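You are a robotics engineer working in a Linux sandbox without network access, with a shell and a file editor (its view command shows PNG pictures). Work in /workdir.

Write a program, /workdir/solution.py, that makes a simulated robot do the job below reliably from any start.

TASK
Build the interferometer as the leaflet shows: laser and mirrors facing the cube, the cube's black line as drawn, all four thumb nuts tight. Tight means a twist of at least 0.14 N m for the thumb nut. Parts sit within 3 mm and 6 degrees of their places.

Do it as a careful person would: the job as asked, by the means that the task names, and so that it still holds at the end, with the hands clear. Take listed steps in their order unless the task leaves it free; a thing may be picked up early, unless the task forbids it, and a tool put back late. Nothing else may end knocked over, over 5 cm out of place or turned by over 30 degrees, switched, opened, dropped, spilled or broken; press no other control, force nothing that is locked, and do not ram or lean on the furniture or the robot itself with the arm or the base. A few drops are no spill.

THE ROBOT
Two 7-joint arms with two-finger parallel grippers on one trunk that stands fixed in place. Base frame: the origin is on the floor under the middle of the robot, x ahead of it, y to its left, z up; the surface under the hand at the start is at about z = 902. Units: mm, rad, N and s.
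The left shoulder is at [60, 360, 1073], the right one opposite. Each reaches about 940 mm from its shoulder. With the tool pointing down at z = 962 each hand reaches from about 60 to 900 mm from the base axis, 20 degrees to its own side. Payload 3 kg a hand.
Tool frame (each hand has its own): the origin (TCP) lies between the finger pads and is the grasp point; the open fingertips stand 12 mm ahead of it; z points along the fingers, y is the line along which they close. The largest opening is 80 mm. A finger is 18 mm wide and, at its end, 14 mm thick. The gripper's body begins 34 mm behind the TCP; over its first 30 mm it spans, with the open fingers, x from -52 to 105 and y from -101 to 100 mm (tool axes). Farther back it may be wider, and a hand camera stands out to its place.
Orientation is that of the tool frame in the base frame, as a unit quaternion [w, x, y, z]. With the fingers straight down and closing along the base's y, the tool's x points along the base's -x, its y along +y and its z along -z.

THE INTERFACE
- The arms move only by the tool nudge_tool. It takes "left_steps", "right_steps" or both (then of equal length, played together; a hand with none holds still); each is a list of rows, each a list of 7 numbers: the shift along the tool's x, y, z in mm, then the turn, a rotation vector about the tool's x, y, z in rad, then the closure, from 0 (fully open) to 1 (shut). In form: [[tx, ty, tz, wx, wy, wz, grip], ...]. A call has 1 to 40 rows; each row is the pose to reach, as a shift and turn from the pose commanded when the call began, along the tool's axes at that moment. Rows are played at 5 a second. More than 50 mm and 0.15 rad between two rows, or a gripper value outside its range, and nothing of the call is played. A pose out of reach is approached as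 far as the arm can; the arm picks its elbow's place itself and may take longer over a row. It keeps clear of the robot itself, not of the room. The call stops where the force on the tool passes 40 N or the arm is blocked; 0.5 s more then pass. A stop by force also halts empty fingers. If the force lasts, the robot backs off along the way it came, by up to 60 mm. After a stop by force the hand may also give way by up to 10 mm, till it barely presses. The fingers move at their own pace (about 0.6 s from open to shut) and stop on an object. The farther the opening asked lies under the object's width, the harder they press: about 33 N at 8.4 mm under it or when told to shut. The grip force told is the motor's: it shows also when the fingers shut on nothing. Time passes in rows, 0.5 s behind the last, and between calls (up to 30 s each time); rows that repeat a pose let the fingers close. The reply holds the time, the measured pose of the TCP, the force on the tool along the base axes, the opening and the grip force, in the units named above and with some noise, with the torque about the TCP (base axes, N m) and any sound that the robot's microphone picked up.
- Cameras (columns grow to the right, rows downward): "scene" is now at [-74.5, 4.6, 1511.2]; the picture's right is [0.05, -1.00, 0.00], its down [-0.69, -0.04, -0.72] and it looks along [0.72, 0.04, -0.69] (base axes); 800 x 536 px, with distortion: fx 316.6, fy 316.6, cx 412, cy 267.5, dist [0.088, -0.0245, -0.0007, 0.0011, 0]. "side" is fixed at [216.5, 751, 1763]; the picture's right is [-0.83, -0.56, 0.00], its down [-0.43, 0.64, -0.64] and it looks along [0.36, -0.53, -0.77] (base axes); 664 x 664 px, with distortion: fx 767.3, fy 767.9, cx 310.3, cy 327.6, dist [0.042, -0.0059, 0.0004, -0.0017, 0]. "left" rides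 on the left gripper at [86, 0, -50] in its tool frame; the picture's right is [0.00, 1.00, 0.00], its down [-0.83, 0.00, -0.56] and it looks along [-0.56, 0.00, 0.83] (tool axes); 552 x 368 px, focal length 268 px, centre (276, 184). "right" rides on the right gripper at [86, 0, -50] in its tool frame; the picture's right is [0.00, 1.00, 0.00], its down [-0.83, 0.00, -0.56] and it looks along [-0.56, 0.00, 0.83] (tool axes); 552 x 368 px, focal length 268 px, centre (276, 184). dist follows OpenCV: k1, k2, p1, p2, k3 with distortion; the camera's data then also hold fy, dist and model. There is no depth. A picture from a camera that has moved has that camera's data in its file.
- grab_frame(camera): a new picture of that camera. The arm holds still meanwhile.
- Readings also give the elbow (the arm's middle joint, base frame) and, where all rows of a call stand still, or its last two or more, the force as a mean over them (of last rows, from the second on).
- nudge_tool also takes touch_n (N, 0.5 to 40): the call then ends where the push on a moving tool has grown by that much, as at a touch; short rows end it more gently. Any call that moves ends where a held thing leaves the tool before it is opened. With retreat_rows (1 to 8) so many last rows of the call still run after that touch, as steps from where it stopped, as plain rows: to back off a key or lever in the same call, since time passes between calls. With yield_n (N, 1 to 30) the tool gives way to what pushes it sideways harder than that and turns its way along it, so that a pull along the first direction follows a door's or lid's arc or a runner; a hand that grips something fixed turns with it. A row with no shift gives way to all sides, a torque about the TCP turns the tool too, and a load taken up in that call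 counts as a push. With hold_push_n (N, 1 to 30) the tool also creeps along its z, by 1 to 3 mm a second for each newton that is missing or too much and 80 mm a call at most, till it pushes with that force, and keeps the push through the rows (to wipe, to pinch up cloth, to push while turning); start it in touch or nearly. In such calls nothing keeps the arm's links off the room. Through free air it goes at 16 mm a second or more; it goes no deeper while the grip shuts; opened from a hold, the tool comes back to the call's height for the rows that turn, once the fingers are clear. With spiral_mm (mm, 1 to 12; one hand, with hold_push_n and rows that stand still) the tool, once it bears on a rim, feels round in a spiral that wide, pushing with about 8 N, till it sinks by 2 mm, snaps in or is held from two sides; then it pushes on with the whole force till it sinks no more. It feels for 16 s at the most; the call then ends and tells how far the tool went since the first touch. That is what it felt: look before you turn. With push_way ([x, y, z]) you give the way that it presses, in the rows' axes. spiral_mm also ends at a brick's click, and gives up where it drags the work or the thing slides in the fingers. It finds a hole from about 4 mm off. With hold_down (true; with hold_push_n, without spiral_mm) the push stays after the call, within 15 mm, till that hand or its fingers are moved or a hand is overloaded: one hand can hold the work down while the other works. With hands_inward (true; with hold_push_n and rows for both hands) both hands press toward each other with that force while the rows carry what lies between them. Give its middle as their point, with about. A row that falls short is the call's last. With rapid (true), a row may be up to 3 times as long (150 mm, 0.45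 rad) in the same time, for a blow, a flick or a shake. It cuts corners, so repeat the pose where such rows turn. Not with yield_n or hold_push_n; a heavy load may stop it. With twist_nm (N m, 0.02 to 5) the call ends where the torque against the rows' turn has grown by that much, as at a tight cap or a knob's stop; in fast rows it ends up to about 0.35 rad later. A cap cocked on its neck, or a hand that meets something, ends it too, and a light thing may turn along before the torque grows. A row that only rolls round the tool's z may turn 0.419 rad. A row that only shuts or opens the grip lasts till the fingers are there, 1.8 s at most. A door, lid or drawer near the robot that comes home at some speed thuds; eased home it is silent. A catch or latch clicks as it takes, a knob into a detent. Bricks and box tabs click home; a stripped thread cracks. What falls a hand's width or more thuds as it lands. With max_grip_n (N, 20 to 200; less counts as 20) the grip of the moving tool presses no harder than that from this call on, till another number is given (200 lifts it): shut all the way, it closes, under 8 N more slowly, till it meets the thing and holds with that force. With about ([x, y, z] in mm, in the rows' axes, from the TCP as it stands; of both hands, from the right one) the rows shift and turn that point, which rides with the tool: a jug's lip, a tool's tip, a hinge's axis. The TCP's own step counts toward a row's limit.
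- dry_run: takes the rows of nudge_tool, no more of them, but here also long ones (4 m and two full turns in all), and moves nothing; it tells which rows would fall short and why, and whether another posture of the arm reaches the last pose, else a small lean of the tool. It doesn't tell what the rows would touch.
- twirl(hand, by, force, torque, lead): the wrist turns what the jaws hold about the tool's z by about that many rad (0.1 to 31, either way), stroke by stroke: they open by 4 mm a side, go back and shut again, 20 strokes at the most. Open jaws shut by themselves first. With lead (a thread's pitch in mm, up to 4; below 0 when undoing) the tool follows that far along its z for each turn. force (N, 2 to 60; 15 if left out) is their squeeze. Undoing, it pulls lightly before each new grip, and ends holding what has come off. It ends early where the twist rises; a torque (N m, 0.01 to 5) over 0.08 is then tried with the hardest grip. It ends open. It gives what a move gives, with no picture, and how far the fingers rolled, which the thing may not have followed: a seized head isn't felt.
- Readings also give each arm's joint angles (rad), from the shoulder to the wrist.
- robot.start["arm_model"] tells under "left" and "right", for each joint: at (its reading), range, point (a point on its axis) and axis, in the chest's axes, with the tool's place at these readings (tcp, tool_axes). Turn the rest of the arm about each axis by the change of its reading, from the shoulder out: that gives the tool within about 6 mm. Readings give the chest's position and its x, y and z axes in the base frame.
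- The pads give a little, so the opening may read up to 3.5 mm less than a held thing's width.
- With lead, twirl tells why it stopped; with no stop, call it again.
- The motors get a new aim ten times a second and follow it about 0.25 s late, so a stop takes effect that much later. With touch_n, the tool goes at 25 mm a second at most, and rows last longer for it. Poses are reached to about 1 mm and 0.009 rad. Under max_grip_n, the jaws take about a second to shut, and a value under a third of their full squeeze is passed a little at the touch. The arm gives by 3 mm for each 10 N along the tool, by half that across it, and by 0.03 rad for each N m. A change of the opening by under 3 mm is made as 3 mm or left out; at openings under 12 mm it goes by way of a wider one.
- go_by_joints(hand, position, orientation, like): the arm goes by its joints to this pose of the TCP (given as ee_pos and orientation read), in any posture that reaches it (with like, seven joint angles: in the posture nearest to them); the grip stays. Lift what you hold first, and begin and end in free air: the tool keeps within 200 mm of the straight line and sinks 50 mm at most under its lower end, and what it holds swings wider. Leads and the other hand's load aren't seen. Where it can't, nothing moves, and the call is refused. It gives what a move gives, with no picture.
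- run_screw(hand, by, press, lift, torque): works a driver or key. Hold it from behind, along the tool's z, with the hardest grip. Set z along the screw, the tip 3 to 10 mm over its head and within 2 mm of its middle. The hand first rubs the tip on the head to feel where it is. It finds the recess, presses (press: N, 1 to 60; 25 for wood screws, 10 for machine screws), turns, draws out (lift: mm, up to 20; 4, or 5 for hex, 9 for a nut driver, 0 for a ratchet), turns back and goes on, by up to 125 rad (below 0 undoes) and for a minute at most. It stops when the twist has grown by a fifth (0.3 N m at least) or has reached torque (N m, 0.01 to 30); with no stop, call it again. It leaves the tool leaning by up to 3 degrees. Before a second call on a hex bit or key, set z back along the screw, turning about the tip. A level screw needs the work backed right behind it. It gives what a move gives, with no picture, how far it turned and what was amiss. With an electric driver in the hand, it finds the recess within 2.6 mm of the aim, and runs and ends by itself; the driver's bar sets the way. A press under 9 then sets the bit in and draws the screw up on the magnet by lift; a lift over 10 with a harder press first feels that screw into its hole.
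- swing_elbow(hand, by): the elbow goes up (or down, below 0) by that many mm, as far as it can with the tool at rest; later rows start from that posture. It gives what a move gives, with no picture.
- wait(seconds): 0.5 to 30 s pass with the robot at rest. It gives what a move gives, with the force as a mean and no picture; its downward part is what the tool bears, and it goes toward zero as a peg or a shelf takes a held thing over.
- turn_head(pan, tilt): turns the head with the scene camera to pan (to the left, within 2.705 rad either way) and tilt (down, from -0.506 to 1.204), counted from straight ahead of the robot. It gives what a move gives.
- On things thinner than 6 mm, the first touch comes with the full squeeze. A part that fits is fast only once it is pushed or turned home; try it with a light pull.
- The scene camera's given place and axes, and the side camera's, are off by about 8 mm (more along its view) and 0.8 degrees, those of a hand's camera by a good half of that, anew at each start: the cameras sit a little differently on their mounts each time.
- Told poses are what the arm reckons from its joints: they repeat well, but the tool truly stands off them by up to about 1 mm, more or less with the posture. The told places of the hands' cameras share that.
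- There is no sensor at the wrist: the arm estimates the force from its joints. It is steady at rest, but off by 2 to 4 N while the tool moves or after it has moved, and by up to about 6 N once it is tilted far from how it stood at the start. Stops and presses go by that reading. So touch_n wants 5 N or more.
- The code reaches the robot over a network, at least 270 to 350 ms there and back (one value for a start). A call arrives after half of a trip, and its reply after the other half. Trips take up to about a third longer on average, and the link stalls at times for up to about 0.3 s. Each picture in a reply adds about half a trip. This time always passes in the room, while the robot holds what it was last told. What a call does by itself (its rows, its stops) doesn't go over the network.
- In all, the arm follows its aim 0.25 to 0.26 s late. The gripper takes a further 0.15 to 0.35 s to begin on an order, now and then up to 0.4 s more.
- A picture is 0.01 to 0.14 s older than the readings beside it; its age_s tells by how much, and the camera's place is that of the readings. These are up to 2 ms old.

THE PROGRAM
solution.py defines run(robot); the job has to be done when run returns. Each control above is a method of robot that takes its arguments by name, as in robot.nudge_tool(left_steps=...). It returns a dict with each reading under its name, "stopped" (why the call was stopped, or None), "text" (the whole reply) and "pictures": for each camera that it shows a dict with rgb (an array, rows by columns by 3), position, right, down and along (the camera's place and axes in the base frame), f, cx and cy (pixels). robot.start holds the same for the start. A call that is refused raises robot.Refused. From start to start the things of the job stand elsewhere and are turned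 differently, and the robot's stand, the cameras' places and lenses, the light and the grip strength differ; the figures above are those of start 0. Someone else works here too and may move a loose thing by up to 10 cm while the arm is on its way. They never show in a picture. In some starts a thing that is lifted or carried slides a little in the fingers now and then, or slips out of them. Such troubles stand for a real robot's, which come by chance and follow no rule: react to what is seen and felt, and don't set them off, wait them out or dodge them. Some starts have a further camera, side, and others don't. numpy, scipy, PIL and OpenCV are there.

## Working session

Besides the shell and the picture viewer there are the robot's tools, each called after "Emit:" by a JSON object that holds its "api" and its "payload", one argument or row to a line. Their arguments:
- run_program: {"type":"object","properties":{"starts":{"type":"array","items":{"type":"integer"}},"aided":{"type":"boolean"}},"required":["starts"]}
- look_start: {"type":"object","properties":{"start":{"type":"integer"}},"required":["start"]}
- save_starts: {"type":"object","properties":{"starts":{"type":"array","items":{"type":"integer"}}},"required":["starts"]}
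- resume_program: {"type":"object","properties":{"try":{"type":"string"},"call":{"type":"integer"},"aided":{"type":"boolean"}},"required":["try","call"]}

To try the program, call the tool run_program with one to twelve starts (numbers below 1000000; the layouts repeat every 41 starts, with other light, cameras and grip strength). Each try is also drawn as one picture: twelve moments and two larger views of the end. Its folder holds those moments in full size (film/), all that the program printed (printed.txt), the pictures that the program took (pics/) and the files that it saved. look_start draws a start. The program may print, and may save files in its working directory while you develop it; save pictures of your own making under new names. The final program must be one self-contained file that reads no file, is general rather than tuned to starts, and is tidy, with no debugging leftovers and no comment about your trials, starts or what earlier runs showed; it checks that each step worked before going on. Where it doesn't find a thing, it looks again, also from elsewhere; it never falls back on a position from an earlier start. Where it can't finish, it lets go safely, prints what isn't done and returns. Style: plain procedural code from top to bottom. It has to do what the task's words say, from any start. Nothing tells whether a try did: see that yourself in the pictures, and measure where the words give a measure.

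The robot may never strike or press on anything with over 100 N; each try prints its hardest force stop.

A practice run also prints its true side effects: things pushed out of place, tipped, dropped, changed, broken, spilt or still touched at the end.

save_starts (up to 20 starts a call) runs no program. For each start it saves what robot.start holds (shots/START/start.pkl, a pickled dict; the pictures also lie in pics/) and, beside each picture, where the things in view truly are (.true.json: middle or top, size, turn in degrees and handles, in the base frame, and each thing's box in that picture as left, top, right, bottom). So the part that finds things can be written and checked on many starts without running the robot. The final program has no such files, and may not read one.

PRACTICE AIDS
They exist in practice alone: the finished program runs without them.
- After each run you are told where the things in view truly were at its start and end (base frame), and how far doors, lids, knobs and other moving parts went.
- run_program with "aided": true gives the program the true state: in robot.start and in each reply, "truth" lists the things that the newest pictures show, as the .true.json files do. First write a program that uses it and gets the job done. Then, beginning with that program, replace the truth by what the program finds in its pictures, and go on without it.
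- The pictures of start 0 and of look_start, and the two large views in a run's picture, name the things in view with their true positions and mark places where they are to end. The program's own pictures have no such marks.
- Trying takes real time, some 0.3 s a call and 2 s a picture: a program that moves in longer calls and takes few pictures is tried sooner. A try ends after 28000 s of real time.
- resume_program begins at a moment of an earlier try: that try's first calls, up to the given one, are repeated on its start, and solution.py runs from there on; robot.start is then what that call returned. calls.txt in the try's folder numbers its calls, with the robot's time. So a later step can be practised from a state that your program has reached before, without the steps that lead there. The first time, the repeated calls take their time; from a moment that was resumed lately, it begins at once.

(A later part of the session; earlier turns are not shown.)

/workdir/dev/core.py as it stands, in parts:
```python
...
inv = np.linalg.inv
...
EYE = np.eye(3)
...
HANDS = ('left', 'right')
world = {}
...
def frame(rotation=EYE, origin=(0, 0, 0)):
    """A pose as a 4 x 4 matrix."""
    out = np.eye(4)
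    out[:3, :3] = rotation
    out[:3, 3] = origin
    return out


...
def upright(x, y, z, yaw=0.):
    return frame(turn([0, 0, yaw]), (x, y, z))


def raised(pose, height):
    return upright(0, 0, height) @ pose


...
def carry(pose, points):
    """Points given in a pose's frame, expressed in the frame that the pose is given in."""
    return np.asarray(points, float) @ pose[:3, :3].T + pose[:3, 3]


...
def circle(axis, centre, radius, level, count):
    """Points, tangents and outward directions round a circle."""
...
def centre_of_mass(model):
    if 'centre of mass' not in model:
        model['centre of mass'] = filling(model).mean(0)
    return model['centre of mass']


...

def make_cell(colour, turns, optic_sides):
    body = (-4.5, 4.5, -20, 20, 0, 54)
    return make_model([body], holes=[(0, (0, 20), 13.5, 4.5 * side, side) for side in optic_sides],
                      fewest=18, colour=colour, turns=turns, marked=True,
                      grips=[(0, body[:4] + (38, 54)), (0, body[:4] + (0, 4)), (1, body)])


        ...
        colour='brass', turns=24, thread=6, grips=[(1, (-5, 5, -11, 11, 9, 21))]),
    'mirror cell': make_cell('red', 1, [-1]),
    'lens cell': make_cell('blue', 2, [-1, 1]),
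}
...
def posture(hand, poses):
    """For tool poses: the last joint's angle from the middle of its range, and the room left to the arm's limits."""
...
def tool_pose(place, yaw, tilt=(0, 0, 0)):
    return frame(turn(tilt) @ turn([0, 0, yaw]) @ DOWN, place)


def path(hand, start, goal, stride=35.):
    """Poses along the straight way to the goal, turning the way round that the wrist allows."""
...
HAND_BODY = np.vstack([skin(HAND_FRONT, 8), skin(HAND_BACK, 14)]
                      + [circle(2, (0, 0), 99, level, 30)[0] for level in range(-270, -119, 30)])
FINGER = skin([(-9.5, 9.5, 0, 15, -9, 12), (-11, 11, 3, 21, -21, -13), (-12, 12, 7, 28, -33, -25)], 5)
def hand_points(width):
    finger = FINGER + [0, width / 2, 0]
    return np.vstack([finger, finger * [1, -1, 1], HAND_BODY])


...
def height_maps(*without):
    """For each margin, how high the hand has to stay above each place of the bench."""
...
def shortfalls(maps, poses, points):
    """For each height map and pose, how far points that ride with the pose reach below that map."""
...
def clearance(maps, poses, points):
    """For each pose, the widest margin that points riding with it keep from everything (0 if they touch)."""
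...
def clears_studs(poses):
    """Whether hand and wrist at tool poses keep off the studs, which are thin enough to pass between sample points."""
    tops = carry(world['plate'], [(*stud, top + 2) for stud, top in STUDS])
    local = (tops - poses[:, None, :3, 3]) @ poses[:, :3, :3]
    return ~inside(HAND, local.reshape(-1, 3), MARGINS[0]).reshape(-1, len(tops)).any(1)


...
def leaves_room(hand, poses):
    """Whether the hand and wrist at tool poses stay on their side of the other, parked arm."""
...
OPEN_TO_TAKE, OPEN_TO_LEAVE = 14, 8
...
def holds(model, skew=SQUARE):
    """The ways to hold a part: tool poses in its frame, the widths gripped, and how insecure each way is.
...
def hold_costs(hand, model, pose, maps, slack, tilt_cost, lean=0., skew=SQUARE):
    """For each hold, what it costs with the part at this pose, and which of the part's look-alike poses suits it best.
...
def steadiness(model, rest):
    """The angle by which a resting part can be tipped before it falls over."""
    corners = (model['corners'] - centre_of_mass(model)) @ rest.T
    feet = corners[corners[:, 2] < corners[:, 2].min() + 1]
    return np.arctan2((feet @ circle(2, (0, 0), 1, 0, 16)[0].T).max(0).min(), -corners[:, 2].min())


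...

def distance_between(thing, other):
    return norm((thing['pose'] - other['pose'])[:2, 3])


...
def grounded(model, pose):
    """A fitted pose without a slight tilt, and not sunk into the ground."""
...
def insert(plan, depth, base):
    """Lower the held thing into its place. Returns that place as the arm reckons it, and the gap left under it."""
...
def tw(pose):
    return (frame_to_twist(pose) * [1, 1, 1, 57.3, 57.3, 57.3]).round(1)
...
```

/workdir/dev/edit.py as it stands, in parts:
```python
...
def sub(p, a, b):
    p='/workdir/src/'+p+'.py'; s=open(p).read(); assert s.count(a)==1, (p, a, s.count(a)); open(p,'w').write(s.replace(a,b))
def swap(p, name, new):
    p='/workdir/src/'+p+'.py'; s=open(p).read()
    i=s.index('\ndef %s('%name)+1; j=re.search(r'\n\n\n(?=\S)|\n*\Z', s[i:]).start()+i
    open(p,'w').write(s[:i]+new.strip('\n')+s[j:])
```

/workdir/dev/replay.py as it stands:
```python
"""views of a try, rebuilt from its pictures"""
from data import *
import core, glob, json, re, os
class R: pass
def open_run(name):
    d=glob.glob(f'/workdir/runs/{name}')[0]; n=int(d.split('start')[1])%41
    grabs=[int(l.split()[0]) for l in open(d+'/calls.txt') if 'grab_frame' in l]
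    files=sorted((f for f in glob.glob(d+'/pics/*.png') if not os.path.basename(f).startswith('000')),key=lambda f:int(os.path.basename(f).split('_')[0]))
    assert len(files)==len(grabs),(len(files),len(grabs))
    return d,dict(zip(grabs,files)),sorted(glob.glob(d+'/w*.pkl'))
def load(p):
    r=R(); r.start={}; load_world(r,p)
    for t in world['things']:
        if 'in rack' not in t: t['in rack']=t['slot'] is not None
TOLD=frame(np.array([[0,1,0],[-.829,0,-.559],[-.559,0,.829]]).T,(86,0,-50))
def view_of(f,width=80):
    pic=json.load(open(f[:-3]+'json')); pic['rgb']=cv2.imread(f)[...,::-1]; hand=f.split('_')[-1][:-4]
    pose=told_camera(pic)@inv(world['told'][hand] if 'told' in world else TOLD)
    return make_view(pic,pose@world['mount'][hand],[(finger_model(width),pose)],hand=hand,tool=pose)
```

View /workdir/runs/047_start31/k062_found.jpg

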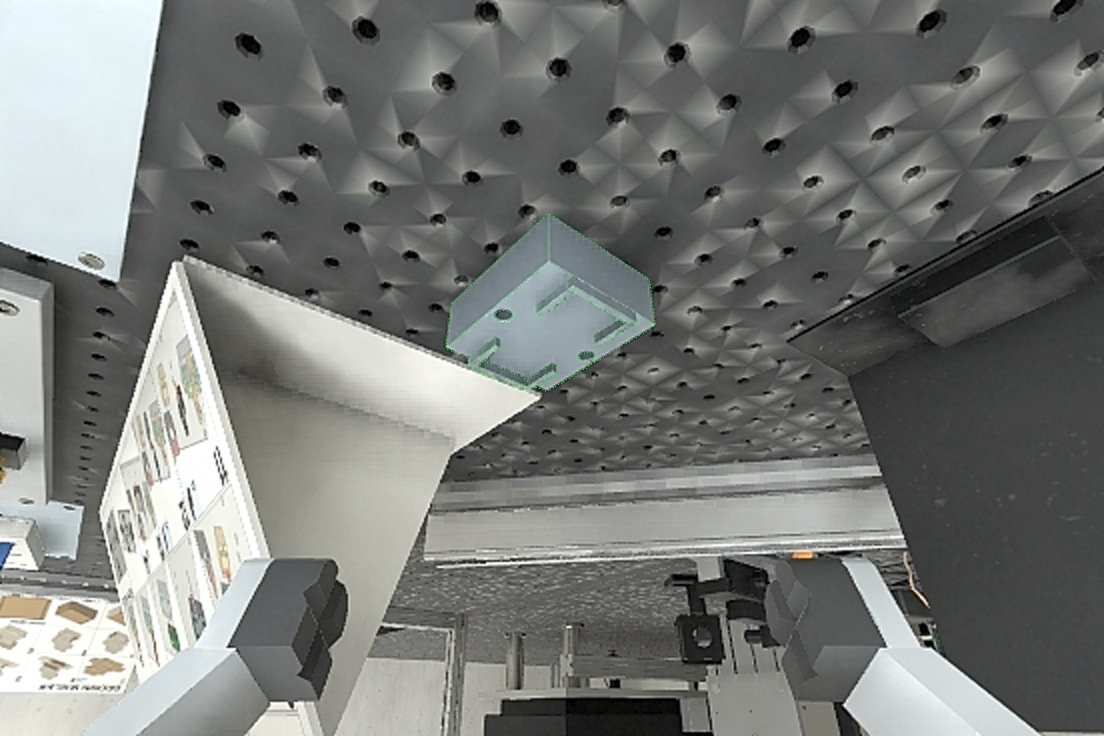

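```bash
cd /workdir; cat > /tmp/w/c1.py <<'E'
import sys; sys.path.insert(0,'/workdir/dev')
from replay import *
import time
load('/workdir/runs/047_start31/w0470_8.pkl')
t=[t for t in world['things'] if t['kind']=='laser riser'][0]
t['pose']=grounded(t['model'],t['pose'])
m=t['model']; print(tw(inv(world['plate'])@t['pose']), tw(inv(world['plate'])@world['leaflet']))
maps=height_maps(t); hand='left'
for size in (.12,.22,.32,.42):
  for skew in sorted({tuple(skew) for skew in circle(2, (0, 0), size, 0, 8)[0][:, :2]}):
    tools,widths,_=holds(m,skew)
    if not len(tools): continue
    poses=np.array([t['pose']@upright(0,0,0,np.pi*k)@x for k in range(2) for x in tools]); w=np.tile(widths,2)
    ok=(poses[:,2,2]<-np.cos(1.35))&(abs(poses[:,2,1])<.42); poses,w=poses[ok],w[ok]
    r=posture(hand,poses)[1]; r2=posture(hand,raised(poses,80))[1]
    short=np.array([shortfalls(maps[:1],p,hand_points(min(x+14,80)))[0,0] for p,x in zip(poses,w)])
    for k in np.argsort(np.maximum(short,-np.minimum(r,r2)))[:2]:
        print(np.round(skew,2),w[k].round(1),(inv(t['pose'])@poses[k])[:3,3].round(1),poses[k][:3,2].round(2),poses[k][:3,0].round(2),r[k].round(1),r2[k].round(1),short[k].round(1))
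E
python3 /tmp/w/c1.py; grep -n -A3 -B3 "" runs/046_start31/calls.txt | sed -n 470,540p | cut -c1-200
```

```text
[329.2 329.2 -11.9   0.1   0.1  87.7] [188.9  43.7 -11.4  -0.1  -0.   -0.9]
[-0.11 -0.05] 61.8 [25.5  0.3  4.6] [ 0.11 -0.   -0.99] [-0.01  1.   -0.  ] -34.0 -41.3 15.1
[-0.11 -0.05] 61.8 [25.5  0.3  4.6] [ 0.11 -0.   -0.99] [-0.01  1.   -0.  ] -34.0 -41.3 15.1
[-0.11  0.05] 61.8 [25.5  0.3 16. ] [ 0.11 -0.01 -0.99] [0.08 1.   0.  ] -34.6 -43.1 3.7
[-0.11  0.05] 61.8 [25.5  0.3 16. ] [ 0.11 -0.01 -0.99] [0.08 1.   0.  ] -34.6 -43.1 3.7
[-0.05 -0.11] 61.8 [25.5  0.1  5. ] [ 0.05  0.   -1.  ] [-0.07  1.   -0.  ] -47.4 -55.3 11.3
[-0.05 -0.11] 61.8 [25.5  0.1  5. ] [ 0.05  0.   -1.  ] [-0.07  1.   -0.  ] -47.4 -55.3 11.3
[-0.05  0.11] 61.8 [25.5  0.1  5. ] [ 0.05 -0.   -1.  ] [0.15 0.99 0.  ] -47.5 -55.4 11.3
[-0.05  0.11] 61.8 [25.5  0.1  5. ] [ 0.05 -0.   -1.  ] [0.15 0.99 0.  ] -47.5 -55.4 11.3
[0.05 0.11] 61.8 [34.4  0.1  5. ] [ 0.04 -0.13 -0.99] [-0.15 -0.98  0.13] -52.1 -59.9 13.2
[0.05 0.11] 61.8 [34.4  0.1  5. ] [ 0.04 -0.13 -0.99] [-0.15 -0.98  0.13] -52.1 -59.9 13.2
[ 0.05 -0.11] 61.8 [34.4  0.1  5. ] [ 0.04 -0.13 -0.99] [ 0.07 -0.99  0.13] -51.9 -59.8 11.7
[ 0.05 -0.11] 61.8 [34.4  0.1  5. ] [ 0.04 -0.13 -0.99] [ 0.07 -0.99  0.13] -51.9 -59.8 11.7
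[ 0.11 -0.05] 61.8 [34.4  0.3  3.7] [ 0.11 -0.13 -0.99] [ 0.01 -0.99  0.13] -38.5 -45.6 16.7
[ 0.11 -0.05] 61.8 [34.4  0.3  3.7] [ 0.11 -0.13 -0.99] [ 0.01 -0.99  0.13] -38.5 -45.6 16.7
[0.11 0.05] 61.8 [34.4  0.3 15.2] [ 0.11 -0.14 -0.99] [-0.08 -0.99  0.13] -39.1 -47.5 5.9
[0.11 0.05] 61.8 [34.4  0.3 15.2] [ 0.11 -0.14 -0.99] [-0.08 -0.99  0.13] -39.1 -47.5 5.9
[-0.2  -0.08] 64.9 [34.   0.6  4.9] [ 0.2   0.   -0.98] [-0.05  1.   -0.01] -16.8 -23.1 19.7
[-0.2  -0.08] 64.9 [34.   0.6  4.9] [ 0.2   0.   -0.98] [-0.05  1.   -0.01] -16.8 -23.1 19.7
[-0.2   0.08] 64.9 [25.5  0.6 11.5] [ 0.2  -0.02 -0.98] [0.12 0.99 0.01] -16.4 -23.4 13.2
[-0.2   0.08] 64.9 [25.5  0.6 11.5] [ 0.2  -0.02 -0.98] [0.12 0.99 0.01] -16.4 -23.4 13.2
[-0.08 -0.2 ] 64.9 [34.   0.3  5. ] [ 0.08  0.01 -1.  ] [-0.16  0.99 -0.01] -40.4 -47.9 13.5
[-0.08 -0.2 ] 64.9 [34.   0.3  5. ] [ 0.08  0.01 -1.  ] [-0.16  0.99 -0.01] -40.4 -47.9 13.5
[-0.08  0.2 ] 64.9 [25.5  0.3 16. ] [ 0.08 -0.01 -1.  ] [0.24 0.97 0.01] -40.3 -49.1 2.5
[-0.08  0.2 ] 64.9 [25.5  0.3 16. ] [ 0.08 -0.01 -1.  ] [0.24 0.97 0.01] -40.3 -49.1 2.5
[0.08 0.2 ] 64.9 [34.4  0.3 15.4] [ 0.08 -0.14 -0.99] [-0.24 -0.96  0.12] -44.9 -53.5 5.4
[0.08 0.2 ] 64.9 [34.4  0.3 15.4] [ 0.08 -0.14 -0.99] [-0.24 -0.96  0.12] -44.9 -53.5 5.4
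[ 0.08 -0.2 ] 64.9 [26.2  0.3  4.9] [ 0.07 -0.25 -0.96] [ 0.17 -0.95  0.26] -46.7 -53.8 12.6
[ 0.08 -0.2 ] 64.9 [26.2  0.3  4.9] [ 0.07 -0.25 -0.96] [ 0.17 -0.95  0.26] -46.7 -53.8 12.6
[ 0.2  -0.08] 64.9 [26.2  0.6  4.8] [ 0.19 -0.25 -0.95] [ 0.05 -0.96  0.27] -22.7 -28.7 20.4
[ 0.2  -0.08] 64.9 [26.2  0.6  4.8] [ 0.19 -0.25 -0.95] [ 0.05 -0.96  0.27] -22.7 -28.7 20.4
[0.2  0.08] 64.9 [34.4  0.6 10.4] [ 0.2  -0.14 -0.97] [-0.12 -0.99  0.12] -20.8 -27.7 15.7
[0.2  0.08] 64.9 [34.4  0.6 10.4] [ 0.2  -0.14 -0.97] [-0.12 -0.99  0.12] -20.8 -27.7 15.7
[-0.3  -0.12] 68.8 [-24.5   0.9  26.7] [ 0.28 -0.36 -0.89] [-0.09  0.91 -0.4 ] -1.9 -7.9 6.5
[-0.3  -0.12] 68.8 [-24.5   0.9  26.7] [ 0.28 -0.36 -0.89] [-0.09  0.91 -0.4 ] -1.9 -7.9 6.5
[-0.3   0.12] 68.8 [25.6  0.9 21.4] [ 0.29 -0.03 -0.96] [0.16 0.99 0.02] 0.1 -6.8 8.1
[-0.3   0.12] 68.8 [25.6  0.9 21.4] [ 0.29 -0.03 -0.96] [0.16 0.99 0.02] 0.1 -6.8 8.1
[-0.12 -0.3 ] 68.8 [17.3  0.4  4.5] [ 0.12 -0.12 -0.99] [-0.25  0.96 -0.14] -33.7 -40.9 15.0
[-0.12 -0.3 ] 68.8 [17.3  0.4  4.5] [ 0.12 -0.12 -0.99] [-0.25  0.96 -0.14] -33.7 -40.9 15.0
[-0.12  0.3 ] 68.8 [ 8.   0.4 15.9] [ 0.11 -0.15 -0.98] [ 0.33  0.94 -0.11] -33.9 -42.2 7.4
[-0.12  0.3 ] 68.8 [ 8.   0.4 15.9] [ 0.11 -0.15 -0.98] [ 0.33  0.94 -0.11] -33.9 -42.2 7.4
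[0.12 0.3 ] 68.8 [26.3  0.4 15.9] [ 0.11 -0.28 -0.95] [-0.33 -0.92  0.23] -40.4 -48.3 10.2
[0.12 0.3 ] 68.8 [26.3  0.4 15.9] [ 0.11 -0.28 -0.95] [-0.33 -0.92  0.23] -40.4 -48.3 10.2
[ 0.12 -0.3 ] 68.8 [26.2  0.4  4.9] [ 0.11 -0.24 -0.96] [ 0.25 -0.93  0.26] -38.8 -45.6 13.3
[ 0.12 -0.3 ] 68.8 [26.2  0.4  4.9] [ 0.11 -0.24 -0.96] [ 0.25 -0.93  0.26] -38.8 -45.6 13.3
[ 0.3  -0.12] 68.8 [34.7  0.9 15.8] [ 0.28 -0.24 -0.93] [ 0.08 -0.96  0.27] -7.0 -12.9 13.6
[ 0.3  -0.12] 68.8 [34.7  0.9 15.8] [ 0.28 -0.24 -0.93] [ 0.08 -0.96  0.27] -7.0 -12.9 13.6
[0.3  0.12] 68.8 [34.4  0.9 21.3] [ 0.28 -0.15 -0.95] [-0.16 -0.98  0.11] -4.4 -11.1 9.7
[0.3  0.12] 68.8 [34.4  0.9 21.3] [ 0.28 -0.15 -0.95] [-0.16 -0.98  0.11] -4.4 -11.1 9.7
[-0.39 -0.16] 73.5 [-24.2   1.1  21. ] [ 0.36 -0.45 -0.82] [-0.12  0.85 -0.52] 10.3 7.0 9.3
[-0.39 -0.16] 73.5 [-24.2   1.1  21. ] [ 0.36 -0.45 -0.82] [-0.12  0.85 -0.52] 10.3 7.0 9.3
[-0.39  0.16] 73.5 [25.6  1.1 15.8] [ 0.38 -0.05 -0.93] [0.19 0.98 0.03] 15.4 10.6 18.2
[-0.39  0.16] 73.5 [25.6  1.1 15.8] [ 0.38 -0.05 -0.93] [0.19 0.98 0.03] 15.4 10.6 18.2
[-0.16 -0.39] 73.5 [17.3  0.5  2.9] [ 0.15 -0.1  -0.98] [-0.34  0.93 -0.15] -26.2 -32.8 18.0
[-0.16 -0.39] 73.5 [17.3  0.5  2.9] [ 0.15 -0.1  -0.98] [-0.34  0.93 -0.15] -26.2 -32.8 18.0
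[-0.16  0.39] 73.5 [25.6  0.5 21.5] [ 0.15 -0.04 -0.99] [0.41 0.91 0.03] -26.3 -35.0 1.1
[-0.16  0.39] 73.5 [25.6  0.5 21.5] [ 0.15 -0.04 -0.99] [0.41 0.91 0.03] -26.3 -35.0 1.1
[0.16 0.39] 73.5 [26.4  0.5 15.8] [ 0.14 -0.29 -0.95] [-0.41 -0.89  0.21] -33.5 -41.0 13.0
[0.16 0.39] 73.5 [26.4  0.5 15.8] [ 0.14 -0.29 -0.95] [-0.41 -0.89  0.21] -33.5 -41.0 13.0
[ 0.16 -0.39] 73.5 [26.2  0.5  4.9] [ 0.15 -0.23 -0.96] [ 0.34 -0.9   0.27] -31.1 -37.7 14.0
[ 0.16 -0.39] 73.5 [26.2  0.5  4.9] [ 0.15 -0.23 -0.96] [ 0.34 -0.9   0.27] -31.1 -37.7 14.0
[ 0.39 -0.16] 73.5 [-15.1   1.1  26. ] [ 0.35 -0.65 -0.68] [ 0.13 -0.68  0.72] 1.6 -0.1 -0.6
[ 0.39 -0.16] 73.5 [-15.1   1.1  26. ] [ 0.35 -0.65 -0.68] [ 0.13 -0.68  0.72] 1.6 -0.1 -0.6
[0.39 0.16] 73.5 [34.5  1.1 15.7] [ 0.37 -0.17 -0.91] [-0.19 -0.98  0.1 ] 10.8 6.1 19.7
[0.39 0.16] 73.5 [34.5  1.1 15.7] [ 0.37 -0.17 -0.91] [-0.19 -0.98  0.1 ] 10.8 6.1 19.7
470:470 1309.5 s grab_frame
471:471 1312.2 s nudge_tool
472:472 1312.5 s grab_frame
473:473 1332.4 s nudge_tool
474:474 1334.3 s nudge_tool
475:475 1334.7 s grab_frame
476:476 1335.9 s nudge_tool
477:477 1336.9 s nudge_tool
478:478 1342.1 s nudge_tool
479:479 1342.4 s grab_frame
480:480 1344.5 s nudge_tool
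481:481 1344.9 s grab_frame
482:482 1346.5 s nudge_tool
483:483 1352.0 s nudge_tool
484:484 1354.6 s nudge_tool
485:485 1358.9 s nudge_tool
486:486 1360.8 s nudge_tool
487:487 1362.6 s nudge_tool
488:488 1363.6 s nudge_tool
489:489 1363.9 s grab_frame
490:490 1365.8 s nudge_tool
491:491 1371.4 s nudge_tool
492:492 1372.7 s nudge_tool
493:493 1373.0 s grab_frame
494:494 1378.7 s nudge_tool
495:495 1380.5 s nudge_tool
496:496 1380.9 s grab_frame
497:497 1385.4 s nudge_tool
498:498 1385.7 s grab_frame
499:499 1393.7 s nudge_tool
500:500 1394.0 s grab_frame
501:501 1395.6 s nudge_tool
502:502 1396.7 s nudge_tool
503:503 1402.5 s nudge_tool
504:504 1402.8 s grab_frame
505:505 1404.4 s nudge_tool
506:506 1404.7 s grab_frame
507:507 1406.4 s nudge_tool
508:508 1411.6 s nudge_tool
509:509 1411.9 s grab_frame
510:510 1413.7 s nudge_tool
511:511 1414.1 s grab_frame
512:512 1415.6 s nudge_tool
513:513 1417.0 s nudge_tool
514:514 1418.4 s nudge_tool
515:515 1419.8 s nudge_tool
516:516 1421.2 s nudge_tool
517:517 1422.7 s nudge_tool
518:518 1424.1 s nudge_tool
519:519 1432.9 s nudge_tool
520:520 1437.3 s nudge_tool
521:521 1438.3 s nudge_tool
522:522 1439.8 s nudge_tool
523:523 1441.6 s nudge_tool
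524:524 1443.0 s nudge_tool
525:525 1443.3 s grab_frame
526:526 1452.2 s nudge_tool
527:527 1454.0 s nudge_tool
528:528 1454.4 s grab_frame
529:529 1456.0 s nudge_tool
530:530 1457.0 s nudge_tool
531:531 1462.6 s nudge_tool
532:532 1462.9 s grab_frame
533:533 1464.6 s nudge_tool
534:534 1464.9 s grab_frame
535:535 1466.5 s nudge_tool
536:536 1471.8 s nudge_tool
537:537 1474.0 s nudge_tool
538:538 1474.3 s grab_frame
539:539 1476.1 s nudge_tool
540:540 1476.4 s grab_frame
```

```bash
cd /workdir; cp -r src /tmp/src_047; cat > /tmp/w/ed1.py <<'E'
import sys; sys.path.insert(0,'/workdir/dev')
from edit import *
sub('p2','''def make_cell(colour, turns, optic_sides):''','''def make_cell(colour, turns, optic_radius, optic_sides):''')
sub('p2','''(0, (0, 20), 13.5, 4.5 * side, side)''','''(0, (0, 20), optic_radius, 4.5 * side, side)''')
sub('p2',"make_cell('red', 1, [-1])","make_cell('red', 1, 13.5, [-1])")
sub('p2',"make_cell('blue', 2, [-1, 1])","make_cell('blue', 2, 11.3, [-1, 1])")
sub('p6','''def distance_between(thing, other):''','''def pushers(model, pose, way):
    """Tool poses, tilted and turned every way, with the shut fingers just behind a thing that is to go some way."""
    tilts = [np.zeros(3), *np.vstack([circle(2, (0, 0), size, 0, 8)[0] for size in (.3, .55, .8)])]
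    poses = np.array([tool_pose([0, 0, 0], yaw, tilt) for tilt in tilts for yaw in np.arange(12) * np.pi / 6])
    corners, centre = carry(pose, model['corners']), carry(pose, centre_of_mass(model))
    fingers = np.vstack([FINGER, FINGER * [1, -1, 1]]) @ poses[:, :3, :3].transpose(0, 2, 1)
    level = corners[:, 2].min() + 4.5 - fingers[..., 2].min(1)
    lead = np.where(fingers[..., 2] + level[:, None] < corners[:, 2].max() + 3, fingers @ way, -99).max(1)
    poses[:, :3, 3] = centre + np.outer(((corners - centre) @ way).min() - lead - 6, way)
    poses[:, 2, 3] = level
    return poses


def plan_push(thing):
    """Plan to push a thing with the shut fingers from where it can't be taken to where it can."""
    model, pose, best = thing['model'], thing['pose'], dict(cost=np.inf)
    maps, maps_with_it = height_maps(thing), height_maps()
    for way, length, hand in itertools.product(circle(2, (0, 0), 1, 0, 16)[0], (45, 90), HANDS):
        slides = np.array([frame(EYE, gone * way) for gone in np.linspace(0, length, 7)])
        if not clearance(maps, raised(slides[1:] @ pose, 3), model['edges'][:, :3]).all():
            continue
        onward = hold_costs(hand, model, slides[-2] @ pose, maps, OPEN_TO_TAKE, .5)[0].min() + length / 150
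        if onward >= best['cost']:
            continue
        sweeps = slides @ pushers(model, pose, way)[:, None]
        room = np.minimum(posture(hand, sweeps)[1], posture(hand, raised(sweeps, 80))[1]) * leaves_room(hand, sweeps)
        for sweep in sweeps[room.min(1) > 3]:
            cost = onward + .5 * np.arccos(-sweep[0, 2, 2]) + .03 * abs(posture(hand, sweep[0])[0])
            if cost < best['cost'] and clears_studs(sweep).all():
                margin = min(clearance(maps, sweep, hand_points(0)).min(),
                             clearance(maps_with_it, sweep[:3], HAND_BODY).min())
                if margin >= 3 and cost + 3 / margin < best['cost']:
                    best = dict(cost=cost + 3 / margin, hand=hand, thing=thing, hold=inv(pose) @ sweep[0], start=pose,
                                push=length * way)
    return best


def distance_between(thing, other):''')
E
python3 /tmp/w/ed1.py; cat src/p[0-9]*.py src/dev_tools.py > dev/core.py; cat > /tmp/w/c2.py <<'E'
import sys; sys.path.insert(0,'/workdir/dev')
from replay import *
import time
load('/workdir/runs/047_start31/w0470_8.pkl')
for t in world['things']:
    if t['step'] is None and t['pose'] is not None:
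        t['pose']=grounded(t['model'],t['pose'])
        t0=time.time(); p=plan_push(t)
        print(t['kind'],round(time.time()-t0,1),p['cost'])
        if p['cost']<np.inf:
            s=p['start']@p['hold']
            print('  ',p['hand'],p['push'],(s-p['start'])[:3,3],s[:3,2],s[:3,0],posture(p['hand'],s))
E
python3 /tmp/w/c2.py
```

```text
thumb nut 14.7 0.5918619337394939
   right [  8.78 -44.14   0.  ] [-6.55 32.92 16.5 ] [ 0.  0. -1.] [-0.5  -0.87  0.  ] (array(0.15), array(36.59))
laser riser 5.6 inf
laser head 5.5 0.789449734325639
   left [25.   37.42  0.  ] [-33.4  -49.62  20.89] [-0.27  0.11 -0.96] [-0.47  0.85  0.23] (array(-0.19), array(5.03))
clamp bridge 8.2 0.6003928253444121
   left [-44.14  -8.78   0.  ] [46.86  9.32 16.5 ] [ 0. -0. -1.] [-0.87  0.5   0.  ] (array(-0.03), array(46.66))
thumb nut 10.7 0.7391135492018158
   right [44.14 -8.78  0.  ] [-33.73   6.71  20.89] [-0.27 -0.11 -0.96] [-0.47 -0.85  0.23] (array(0.04), array(21.62))
lens holder 6.1 1.014229719384945
   left [-44.14   8.78   0.  ] [ 51.1  -10.17  20.89] [-0.27  0.11 -0.96] [-0.47  0.85  0.23] (array(0.06), array(56.81))
lens cell 0.5 inf
viewing screen 9.2 0.7579555969516696
   left [ 8.78 44.14  0.  ] [-12.53 -63.01  19.33] [-0.11  0.27 -0.96] [-0.48  0.83  0.29] (array(-0.11), array(43.22))
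```

```bash
cd /workdir; cat > /tmp/w/c3.py <<'E'
import sys; sys.path.insert(0,'/workdir/dev')
from replay import *
import time
load('/workdir/runs/047_start31/w0470_8.pkl')
thing=t=[t for t in world['things'] if t['kind']=='laser riser'][0]
t['pose']=grounded(t['model'],t['pose'])
model, pose = thing['model'], thing['pose']; hand='left'
maps, maps_with_it = height_maps(thing), height_maps()
for way in circle(2, (0, 0), 1, 0, 16)[0]:
  for length in (45,90,135):
    slides = np.array([frame(EYE, gone * way) for gone in np.linspace(0, length, 7)])
    free=clearance(maps, raised(slides[1:] @ pose, 3), model['edges'][:, :3]).all()
    onward = hold_costs(hand, model, slides[-2] @ pose, maps, OPEN_TO_TAKE, .5)[0].min()
    sweeps = slides @ pushers(model, pose, way)[:, None]
    room = np.minimum(posture(hand, sweeps)[1], posture(hand, raised(sweeps, 80))[1]) * leaves_room(hand, sweeps)
    ok=sweeps[room.min(1) > 3]
    m=[clearance(maps, sweep, hand_points(0)).min() for sweep in ok]
    m2=[clearance(maps_with_it, sweep[:3], HAND_BODY).min() for sweep in ok]
    print(way.round(2),length,free,round(onward,2),len(ok),max(m,default=0),max(np.minimum(m,m2),default=0))
E
python3 /tmp/w/c3.py
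```

```text
[0.98 0.2  0.  ] 45 True inf 47 0.0 0.0
[0.98 0.2  0.  ] 90 False inf 13 0.0 0.0
[0.98 0.2  0.  ] 135 False inf 0 0 0
[0.83 0.56 0.  ] 45 True inf 55 0.0 0.0
[0.83 0.56 0.  ] 90 True 0.72 19 0.0 0.0
[0.83 0.56 0.  ] 135 False inf 0 0 0
[0.56 0.83 0.  ] 45 True 0.62 44 0.0 0.0
[0.56 0.83 0.  ] 90 True 0.45 18 0.0 0.0
[0.56 0.83 0.  ] 135 True inf 0 0 0
[0.2  0.98 0.  ] 45 True 0.34 18 0.0 0.0
[0.2  0.98 0.  ] 90 True 0.34 18 0.0 0.0
[0.2  0.98 0.  ] 135 True 0.35 18 0.0 0.0
[-0.2   0.98  0.  ] 45 True 0.31 19 0.0 0.0
[-0.2   0.98  0.  ] 90 True 0.22 18 0.0 0.0
[-0.2   0.98  0.  ] 135 True 0.22 18 0.0 0.0
[-0.56  0.83  0.  ] 45 True 0.82 20 0.0 0.0
[-0.56  0.83  0.  ] 90 True 0.16 10 0.0 0.0
[-0.56  0.83  0.  ] 135 True 0.15 9 0.0 0.0
[-0.83  0.56  0.  ] 45 True inf 0 0 0
[-0.83  0.56  0.  ] 90 True 0.19 0 0 0
[-0.83  0.56  0.  ] 135 True 0.09 0 0 0
[-0.98  0.2   0.  ] 45 True inf 0 0 0
[-0.98  0.2   0.  ] 90 True 0.35 0 0 0
[-0.98  0.2   0.  ] 135 False 0.1 0 0 0
[-0.98 -0.2   0.  ] 45 True inf 0 0 0
[-0.98 -0.2   0.  ] 90 True 0.44 0 0 0
[-0.98 -0.2   0.  ] 135 False 0.17 0 0 0
[-0.83 -0.56  0.  ] 45 True inf 0 0 0
[-0.83 -0.56  0.  ] 90 False inf 0 0 0
[-0.83 -0.56  0.  ] 135 False 0.42 0 0 0
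[-0.56 -0.83  0.  ] 45 False inf 5 0.0 0.0
[-0.56 -0.83  0.  ] 90 False inf 1 0.0 0.0
[-0.56 -0.83  0.  ] 135 False inf 0 0 0
[-0.2  -0.98  0.  ] 45 False inf 30 14.0 8.0
[-0.2  -0.98  0.  ] 90 False inf 19 0.0 0.0
[-0.2  -0.98  0.  ] 135 False inf 18 0.0 0.0
[ 0.2  -0.98  0.  ] 45 False inf 35 14.0 14.0
[ 0.2  -0.98  0.  ] 90 False inf 28 0.0 0.0
[ 0.2  -0.98  0.  ] 135 False inf 18 0.0 0.0
[ 0.56 -0.83  0.  ] 45 False inf 57 14.0 14.0
[ 0.56 -0.83  0.  ] 90 False inf 28 0.0 0.0
[ 0.56 -0.83  0.  ] 135 False inf 9 0.0 0.0
[ 0.83 -0.56  0.  ] 45 True inf 61 14.0 14.0
[ 0.83 -0.56  0.  ] 90 False inf 28 0.0 0.0
[ 0.83 -0.56  0.  ] 135 False inf 6 0.0 0.0
[ 0.98 -0.2   0.  ] 45 True inf 43 8.0 8.0
[ 0.98 -0.2   0.  ] 90 True inf 6 0.0 0.0
[ 0.98 -0.2   0.  ] 135 True inf 0 0 0
```

```bash
cd /workdir; cat > /tmp/w/ed2.py <<'E'
import sys; sys.path.insert(0,'/workdir/dev')
from edit import *
swap('p6','pushers','''def pushers(model, pose, way):
    """Tool poses, tilted and turned every way, with the shut fingers just behind a thing that is to go some way."""
    tilts = [np.zeros(3), *np.vstack([circle(2, (0, 0), size, 0, 16)[0] for size in (.3, .5, .7, .9)])]
    poses = np.array([tool_pose([0, 0, 0], yaw, tilt) for tilt in tilts for yaw in np.arange(12) * np.pi / 6])
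    corners, centre = carry(pose, model['corners']), carry(pose, centre_of_mass(model))
    fingers = np.vstack([FINGER, FINGER * [1, -1, 1]]) @ poses[:, :3, :3].transpose(0, 2, 1)
    level = max(corners[:, 2].min() + 4.5, centre[2]) - fingers[..., 2].min(1)
    lead = np.where(fingers[..., 2] + level[:, None] < corners[:, 2].max() + 2, fingers @ way, -99).max(1)
    poses[:, :3, 3] = centre + np.outer(((corners - centre) @ way).min() - lead - 4, way)
    poses[:, 2, 3] = level
    return poses
''')
E
python3 /tmp/w/ed2.py; cat src/p[0-9]*.py src/dev_tools.py > dev/core.py; cat > /tmp/w/c3.py <<'E'
import sys; sys.path.insert(0,'/workdir/dev')
from replay import *
import time
load('/workdir/runs/047_start31/w0470_8.pkl')
thing=t=[t for t in world['things'] if t['kind']=='laser riser'][0]
t['pose']=grounded(t['model'],t['pose'])
model, pose = thing['model'], thing['pose']; hand='left'
maps, maps_with_it = height_maps(thing), height_maps()
for way in circle(2, (0, 0), 1, 0, 16)[0][1:10]:
  for length in (45,90):
    slides = np.array([frame(EYE, gone * way) for gone in np.linspace(0, length, 7)])
    free=clearance(maps, raised(slides[1:] @ pose, 3), model['edges'][:, :3]).all()
    onward = hold_costs(hand, model, slides[-2] @ pose, maps, OPEN_TO_TAKE, .5)[0].min()
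    sweeps = slides @ pushers(model, pose, way)[:, None]
    room = np.minimum(posture(hand, sweeps)[1], posture(hand, raised(sweeps, 80))[1]) * leaves_room(hand, sweeps)
    ok=sweeps[room.min(1) > 3]
    m=[clearance(maps, sweep, hand_points(0)).min() for sweep in ok]
    m2=[clearance(maps_with_it, sweep[:3], HAND_BODY).min() for sweep in ok]
    print(way.round(2),length,free,round(onward,2),len(ok),max(m,default=0),max(np.minimum(m,m2),default=0), room.min(1).max().round())
    if len(ok) and max(m)>0:
        k=np.argmax(m); print('     ',(ok[k][0]-pose)[:3,3],ok[k][0][:3,2],ok[k][0][:3,0])
E
python3 /tmp/w/c3.py
```

```text
[0.83 0.56 0.  ] 45 True inf 154 0.0 0.0 35.0
[0.83 0.56 0.  ] 90 True 0.72 59 0.0 0.0 18.0
[0.56 0.83 0.  ] 45 True 0.62 137 0.0 0.0 33.0
[0.56 0.83 0.  ] 90 True 0.45 76 0.0 0.0 23.0
[0.2  0.98 0.  ] 45 True 0.34 114 0.0 0.0 25.0
[0.2  0.98 0.  ] 90 True 0.34 96 0.0 0.0 23.0
[-0.2   0.98  0.  ] 45 True 0.31 75 0.0 0.0 27.0
[-0.2   0.98  0.  ] 90 True 0.22 75 0.0 0.0 27.0
[-0.56  0.83  0.  ] 45 True 0.82 20 0.0 0.0 15.0
[-0.56  0.83  0.  ] 90 True 0.16 18 0.0 0.0 13.0
[-0.83  0.56  0.  ] 45 True inf 0 0 0 3.0
[-0.83  0.56  0.  ] 90 True 0.19 0 0 0 1.0
[-0.98  0.2   0.  ] 45 True inf 0 0 0 2.0
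[-0.98  0.2   0.  ] 90 True 0.35 0 0 0 2.0
[-0.98 -0.2   0.  ] 45 True inf 0 0 0 -0.0
[-0.98 -0.2   0.  ] 90 True 0.44 0 0 0 -4.0
[-0.83 -0.56  0.  ] 45 True inf 0 0 0 -1.0
[-0.83 -0.56  0.  ] 90 False inf 0 0 0 -4.0
```

```bash
cd /workdir; cat > /tmp/w/c4.py <<'E'
import sys; sys.path.insert(0,'/workdir/dev')
from replay import *
import time
load('/workdir/runs/047_start31/w0470_8.pkl')
thing=t=[t for t in world['things'] if t['kind']=='laser riser'][0]
t['pose']=grounded(t['model'],t['pose'])
model, pose = thing['model'], thing['pose']; hand='left'
maps, maps_with_it = height_maps(thing), height_maps()
pts=hand_points(0)
for way in circle(2, (0, 0), 1, 0, 16)[0][2:6]:
    P=pushers(model, pose, way)
    room = np.minimum(posture(hand, P)[1], posture(hand, raised(P, 80))[1])
    P=P[room>0]; room=room[room>0]
    s=shortfalls(maps[:1],P,pts)[0]
    for k in np.argsort(s)[:4]:
        per=np.array([shortfalls(maps[:1],P[k],q[None])[0,0] for q in pts])
        print(way.round(2),s[k].round(1),room[k].round(),(inv(world['plate'])@P[k])[:3,3],P[k][:3,2],P[k][:3,0],(per>0).sum(),pts[per>0].min(0),pts[per>0].max(0))
E
python3 /tmp/w/c4.py
```

```text
[0.56 0.83 0.  ] 21.1 49.0 [292.86 275.03  22.  ] [ 0.44 -0.65 -0.62] [ 0.17  0.74 -0.65] 51 [  15.33 -103.    -79.33] [114.  17. -33.]
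[0.56 0.83 0.  ] 23.3 15.0 [293.45 275.92  23.18] [ 0.65 -0.44 -0.62] [-0.17 -0.88  0.44] 70 [-32. -17. -68.] [100.33 103.   -33.  ]
[0.56 0.83 0.  ] 26.6 49.0 [292.63 274.69  23.11] [ 0.44 -0.65 -0.62] [-0.59 -0.73  0.35] 65 [-32.    71.31 -80.67] [ 23. 103. -33.]
[0.56 0.83 0.  ] 26.6 49.0 [292.63 274.69  23.11] [ 0.44 -0.65 -0.62] [ 0.59  0.73 -0.35] 65 [ -23.   -103.    -80.67] [ 32.   -71.31 -33.  ]
[0.2  0.98 0.  ] 66.1 17.0 [318.14 274.09  23.14] [ 0.65 -0.44 -0.62] [-0.17 -0.88  0.44] 169 [-32.   -17.   -80.67] [114. 103. -33.]
[0.2  0.98 0.  ] 83.7 17.0 [318.14 274.09  23.14] [ 0.65 -0.44 -0.62] [ 0.17  0.88 -0.44] 88 [ -54.   -103.    -72.33] [ 32.  18. -33.]
[0.2  0.98 0.  ] 86.7 23.0 [318.36 275.22  22.39] [ 0.54 -0.36 -0.76] [-0.11 -0.93  0.36] 175 [-23.   -17.   -93.33] [114. 103. -33.]
[0.2  0.98 0.  ] 94.6 15.0 [318.26 274.69  21.42] [ 0.36 -0.54 -0.76] [-0.11 -0.84  0.54] 159 [ 73. -17. -86.] [114.  17. -46.]
[-0.2   0.98  0.  ] 188.5 17.0 [341.18 268.37  20.22] [ 0.47 -0.09 -0.88] [-0.02 -1.    0.09] 464 [  15.33 -103.   -180.  ] [114. 103. -33.]
[-0.2   0.98  0.  ] 188.5 17.0 [341.18 268.37  20.22] [ 0.47 -0.09 -0.88] [ 0.02  1.   -0.09] 364 [ -98.46 -103.   -180.  ] [-15.33 103.   -33.  ]
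[-0.2   0.98  0.  ] 192.8 14.0 [340.41 272.25  20.22] [ 0.47  0.09 -0.88] [ 0.02 -1.   -0.09] 540 [  -0. -103. -180.] [114. 103. -33.]
[-0.2   0.98  0.  ] 192.8 17.0 [340.41 272.25  20.22] [ 0.47  0.09 -0.88] [-0.02  1.    0.09] 440 [ -98.46 -103.   -180.  ] [  0. 103. -33.]
[-0.56  0.83  0.  ] 221.6 1.0 [369.5  268.61  21.55] [ 0.63  0.13 -0.76] [ 0.04 -0.99 -0.13] 643 [ -23. -103. -180.] [114. 103. -17.]
[-0.56  0.83  0.  ] 221.6 13.0 [369.5  268.61  21.55] [ 0.63  0.13 -0.76] [-0.04  0.99  0.13] 543 [ -98.46 -103.   -180.  ] [ 23. 103. -17.]
[-0.56  0.83  0.  ] 222.0 12.0 [367.93 270.98  22.18] [ 0.63  0.13 -0.76] [0.35 0.84 0.42] 522 [ -98.46 -103.   -180.  ] [ 58.19 103.    -4.8 ]
[-0.56  0.83  0.  ] 222.0 12.0 [367.93 270.98  22.18] [ 0.63  0.13 -0.76] [-0.35 -0.84 -0.42] 623 [ -58.19 -103.   -180.  ] [114.  103.   -4.8]
```

```bash
cd /workdir; cat dev/edit.py; cat > /tmp/w/ed3.py <<'E'
import sys; sys.path.insert(0,'/workdir/dev')
from edit import *
swap('p6','pushers','''def presses(thing):
    """Tool poses, tilted and turned every way, in which only the shut fingertips bear on the middle of a thing."""
    tilts = [np.zeros(3), *np.vstack([circle(2, (0, 0), size, 0, 16)[0] for size in (.3, .5, .7)])]
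    poses = np.array([tool_pose([0, 0, 0], yaw, tilt) for tilt in tilts for yaw in np.arange(12) * np.pi / 6])
    fingers = np.vstack([FINGER, FINGER * [1, -1, 1]]) @ poses[:, :3, :3].transpose(0, 2, 1)
    lowest = fingers[..., 2:] < fingers[..., 2:].min(1, keepdims=True) + .5
    middle = carry(thing['pose'], centre_of_mass(thing['model']))
    middle[2] = carry(thing['pose'], thing['model']['corners'])[:, 2].max() - 5
    poses[:, :3, 3] = middle - (fingers * lowest).sum(1) / lowest.sum(1)
    return poses[clearance(height_maps(), poses, HAND_BODY) >= 3]
''')
swap('p6','plan_push','''def plan_drag(thing):
    """Plan to press on a squat thing and drag it from where it can't be taken to where it can."""
    model, pose, best = thing['model'], thing['pose'], dict(cost=np.inf)
    maps, starts = height_maps(thing), presses(thing)
    ways = circle(2, (0, 0), 1, 0, 16)[0] if steadiness(model, pose[:3, :3]) > .9 else []
    for way, length, hand in itertools.product(ways, (50, 100), HANDS):
        slides = np.array([frame(EYE, gone * way) for gone in np.linspace(0, length, 7)])
        if not clearance(maps, raised(slides[1:] @ pose, 3), model['edges'][:, :3]).all():
            continue
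        onward = hold_costs(hand, model, slides[-2] @ pose, maps, OPEN_TO_TAKE, .5)[0].min() + length / 150
        sweeps = slides @ starts[:, None]
        room = np.minimum(posture(hand, sweeps)[1], posture(hand, raised(sweeps, 80))[1]) * leaves_room(hand, sweeps)
        for sweep in sweeps[room.min(1) > 3]:
            cost = onward + .5 * np.arccos(-sweep[0, 2, 2]) + .03 * abs(posture(hand, sweep[0])[0])
            if cost < best['cost'] and clears_studs(sweep).all():
                margin = clearance(maps, sweep, hand_points(0)).min()
                if margin and cost + 3 / margin < best['cost']:
                    best = dict(cost=cost + 3 / margin, hand=hand, thing=thing, hold=inv(pose) @ sweep[0], start=pose,
                                drag=length * way)
    return best
''')
E
python3 /tmp/w/ed3.py; cat src/p[0-9]*.py src/dev_tools.py > dev/core.py; sed -i 's/plan_push/plan_drag/; s/p\[.push.\]/p["drag"]/' /tmp/w/c2.py; python3 /tmp/w/c2.py
```

```text
import re
def sub(p, a, b):
    p='/workdir/src/'+p+'.py'; s=open(p).read(); assert s.count(a)==1, (p, a, s.count(a)); open(p,'w').write(s.replace(a,b))
def swap(p, name, new):
    p='/workdir/src/'+p+'.py'; s=open(p).read()
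    i=s.index('\ndef %s('%name)+1; j=re.search(r'\n\n\n(?=\S)|\n*\Z', s[i:]).start()+i
    open(p,'w').write(s[:i]+new.strip('\n')+s[j:])
thumb nut 0.6 inf
laser riser 4.5 1.2271474971893124
   left [-9.75 49.04  0.  ] [ 8.35  5.55 44.94] [ 0.54 -0.36 -0.76] [-0.32  0.75 -0.58] (array(-0.82), array(26.32))
laser head 0.6 inf
clamp bridge 0.5 inf
thumb nut 0.5 inf
lens holder 0.5 inf
lens cell 0.5 inf
viewing screen 0.4 inf
```

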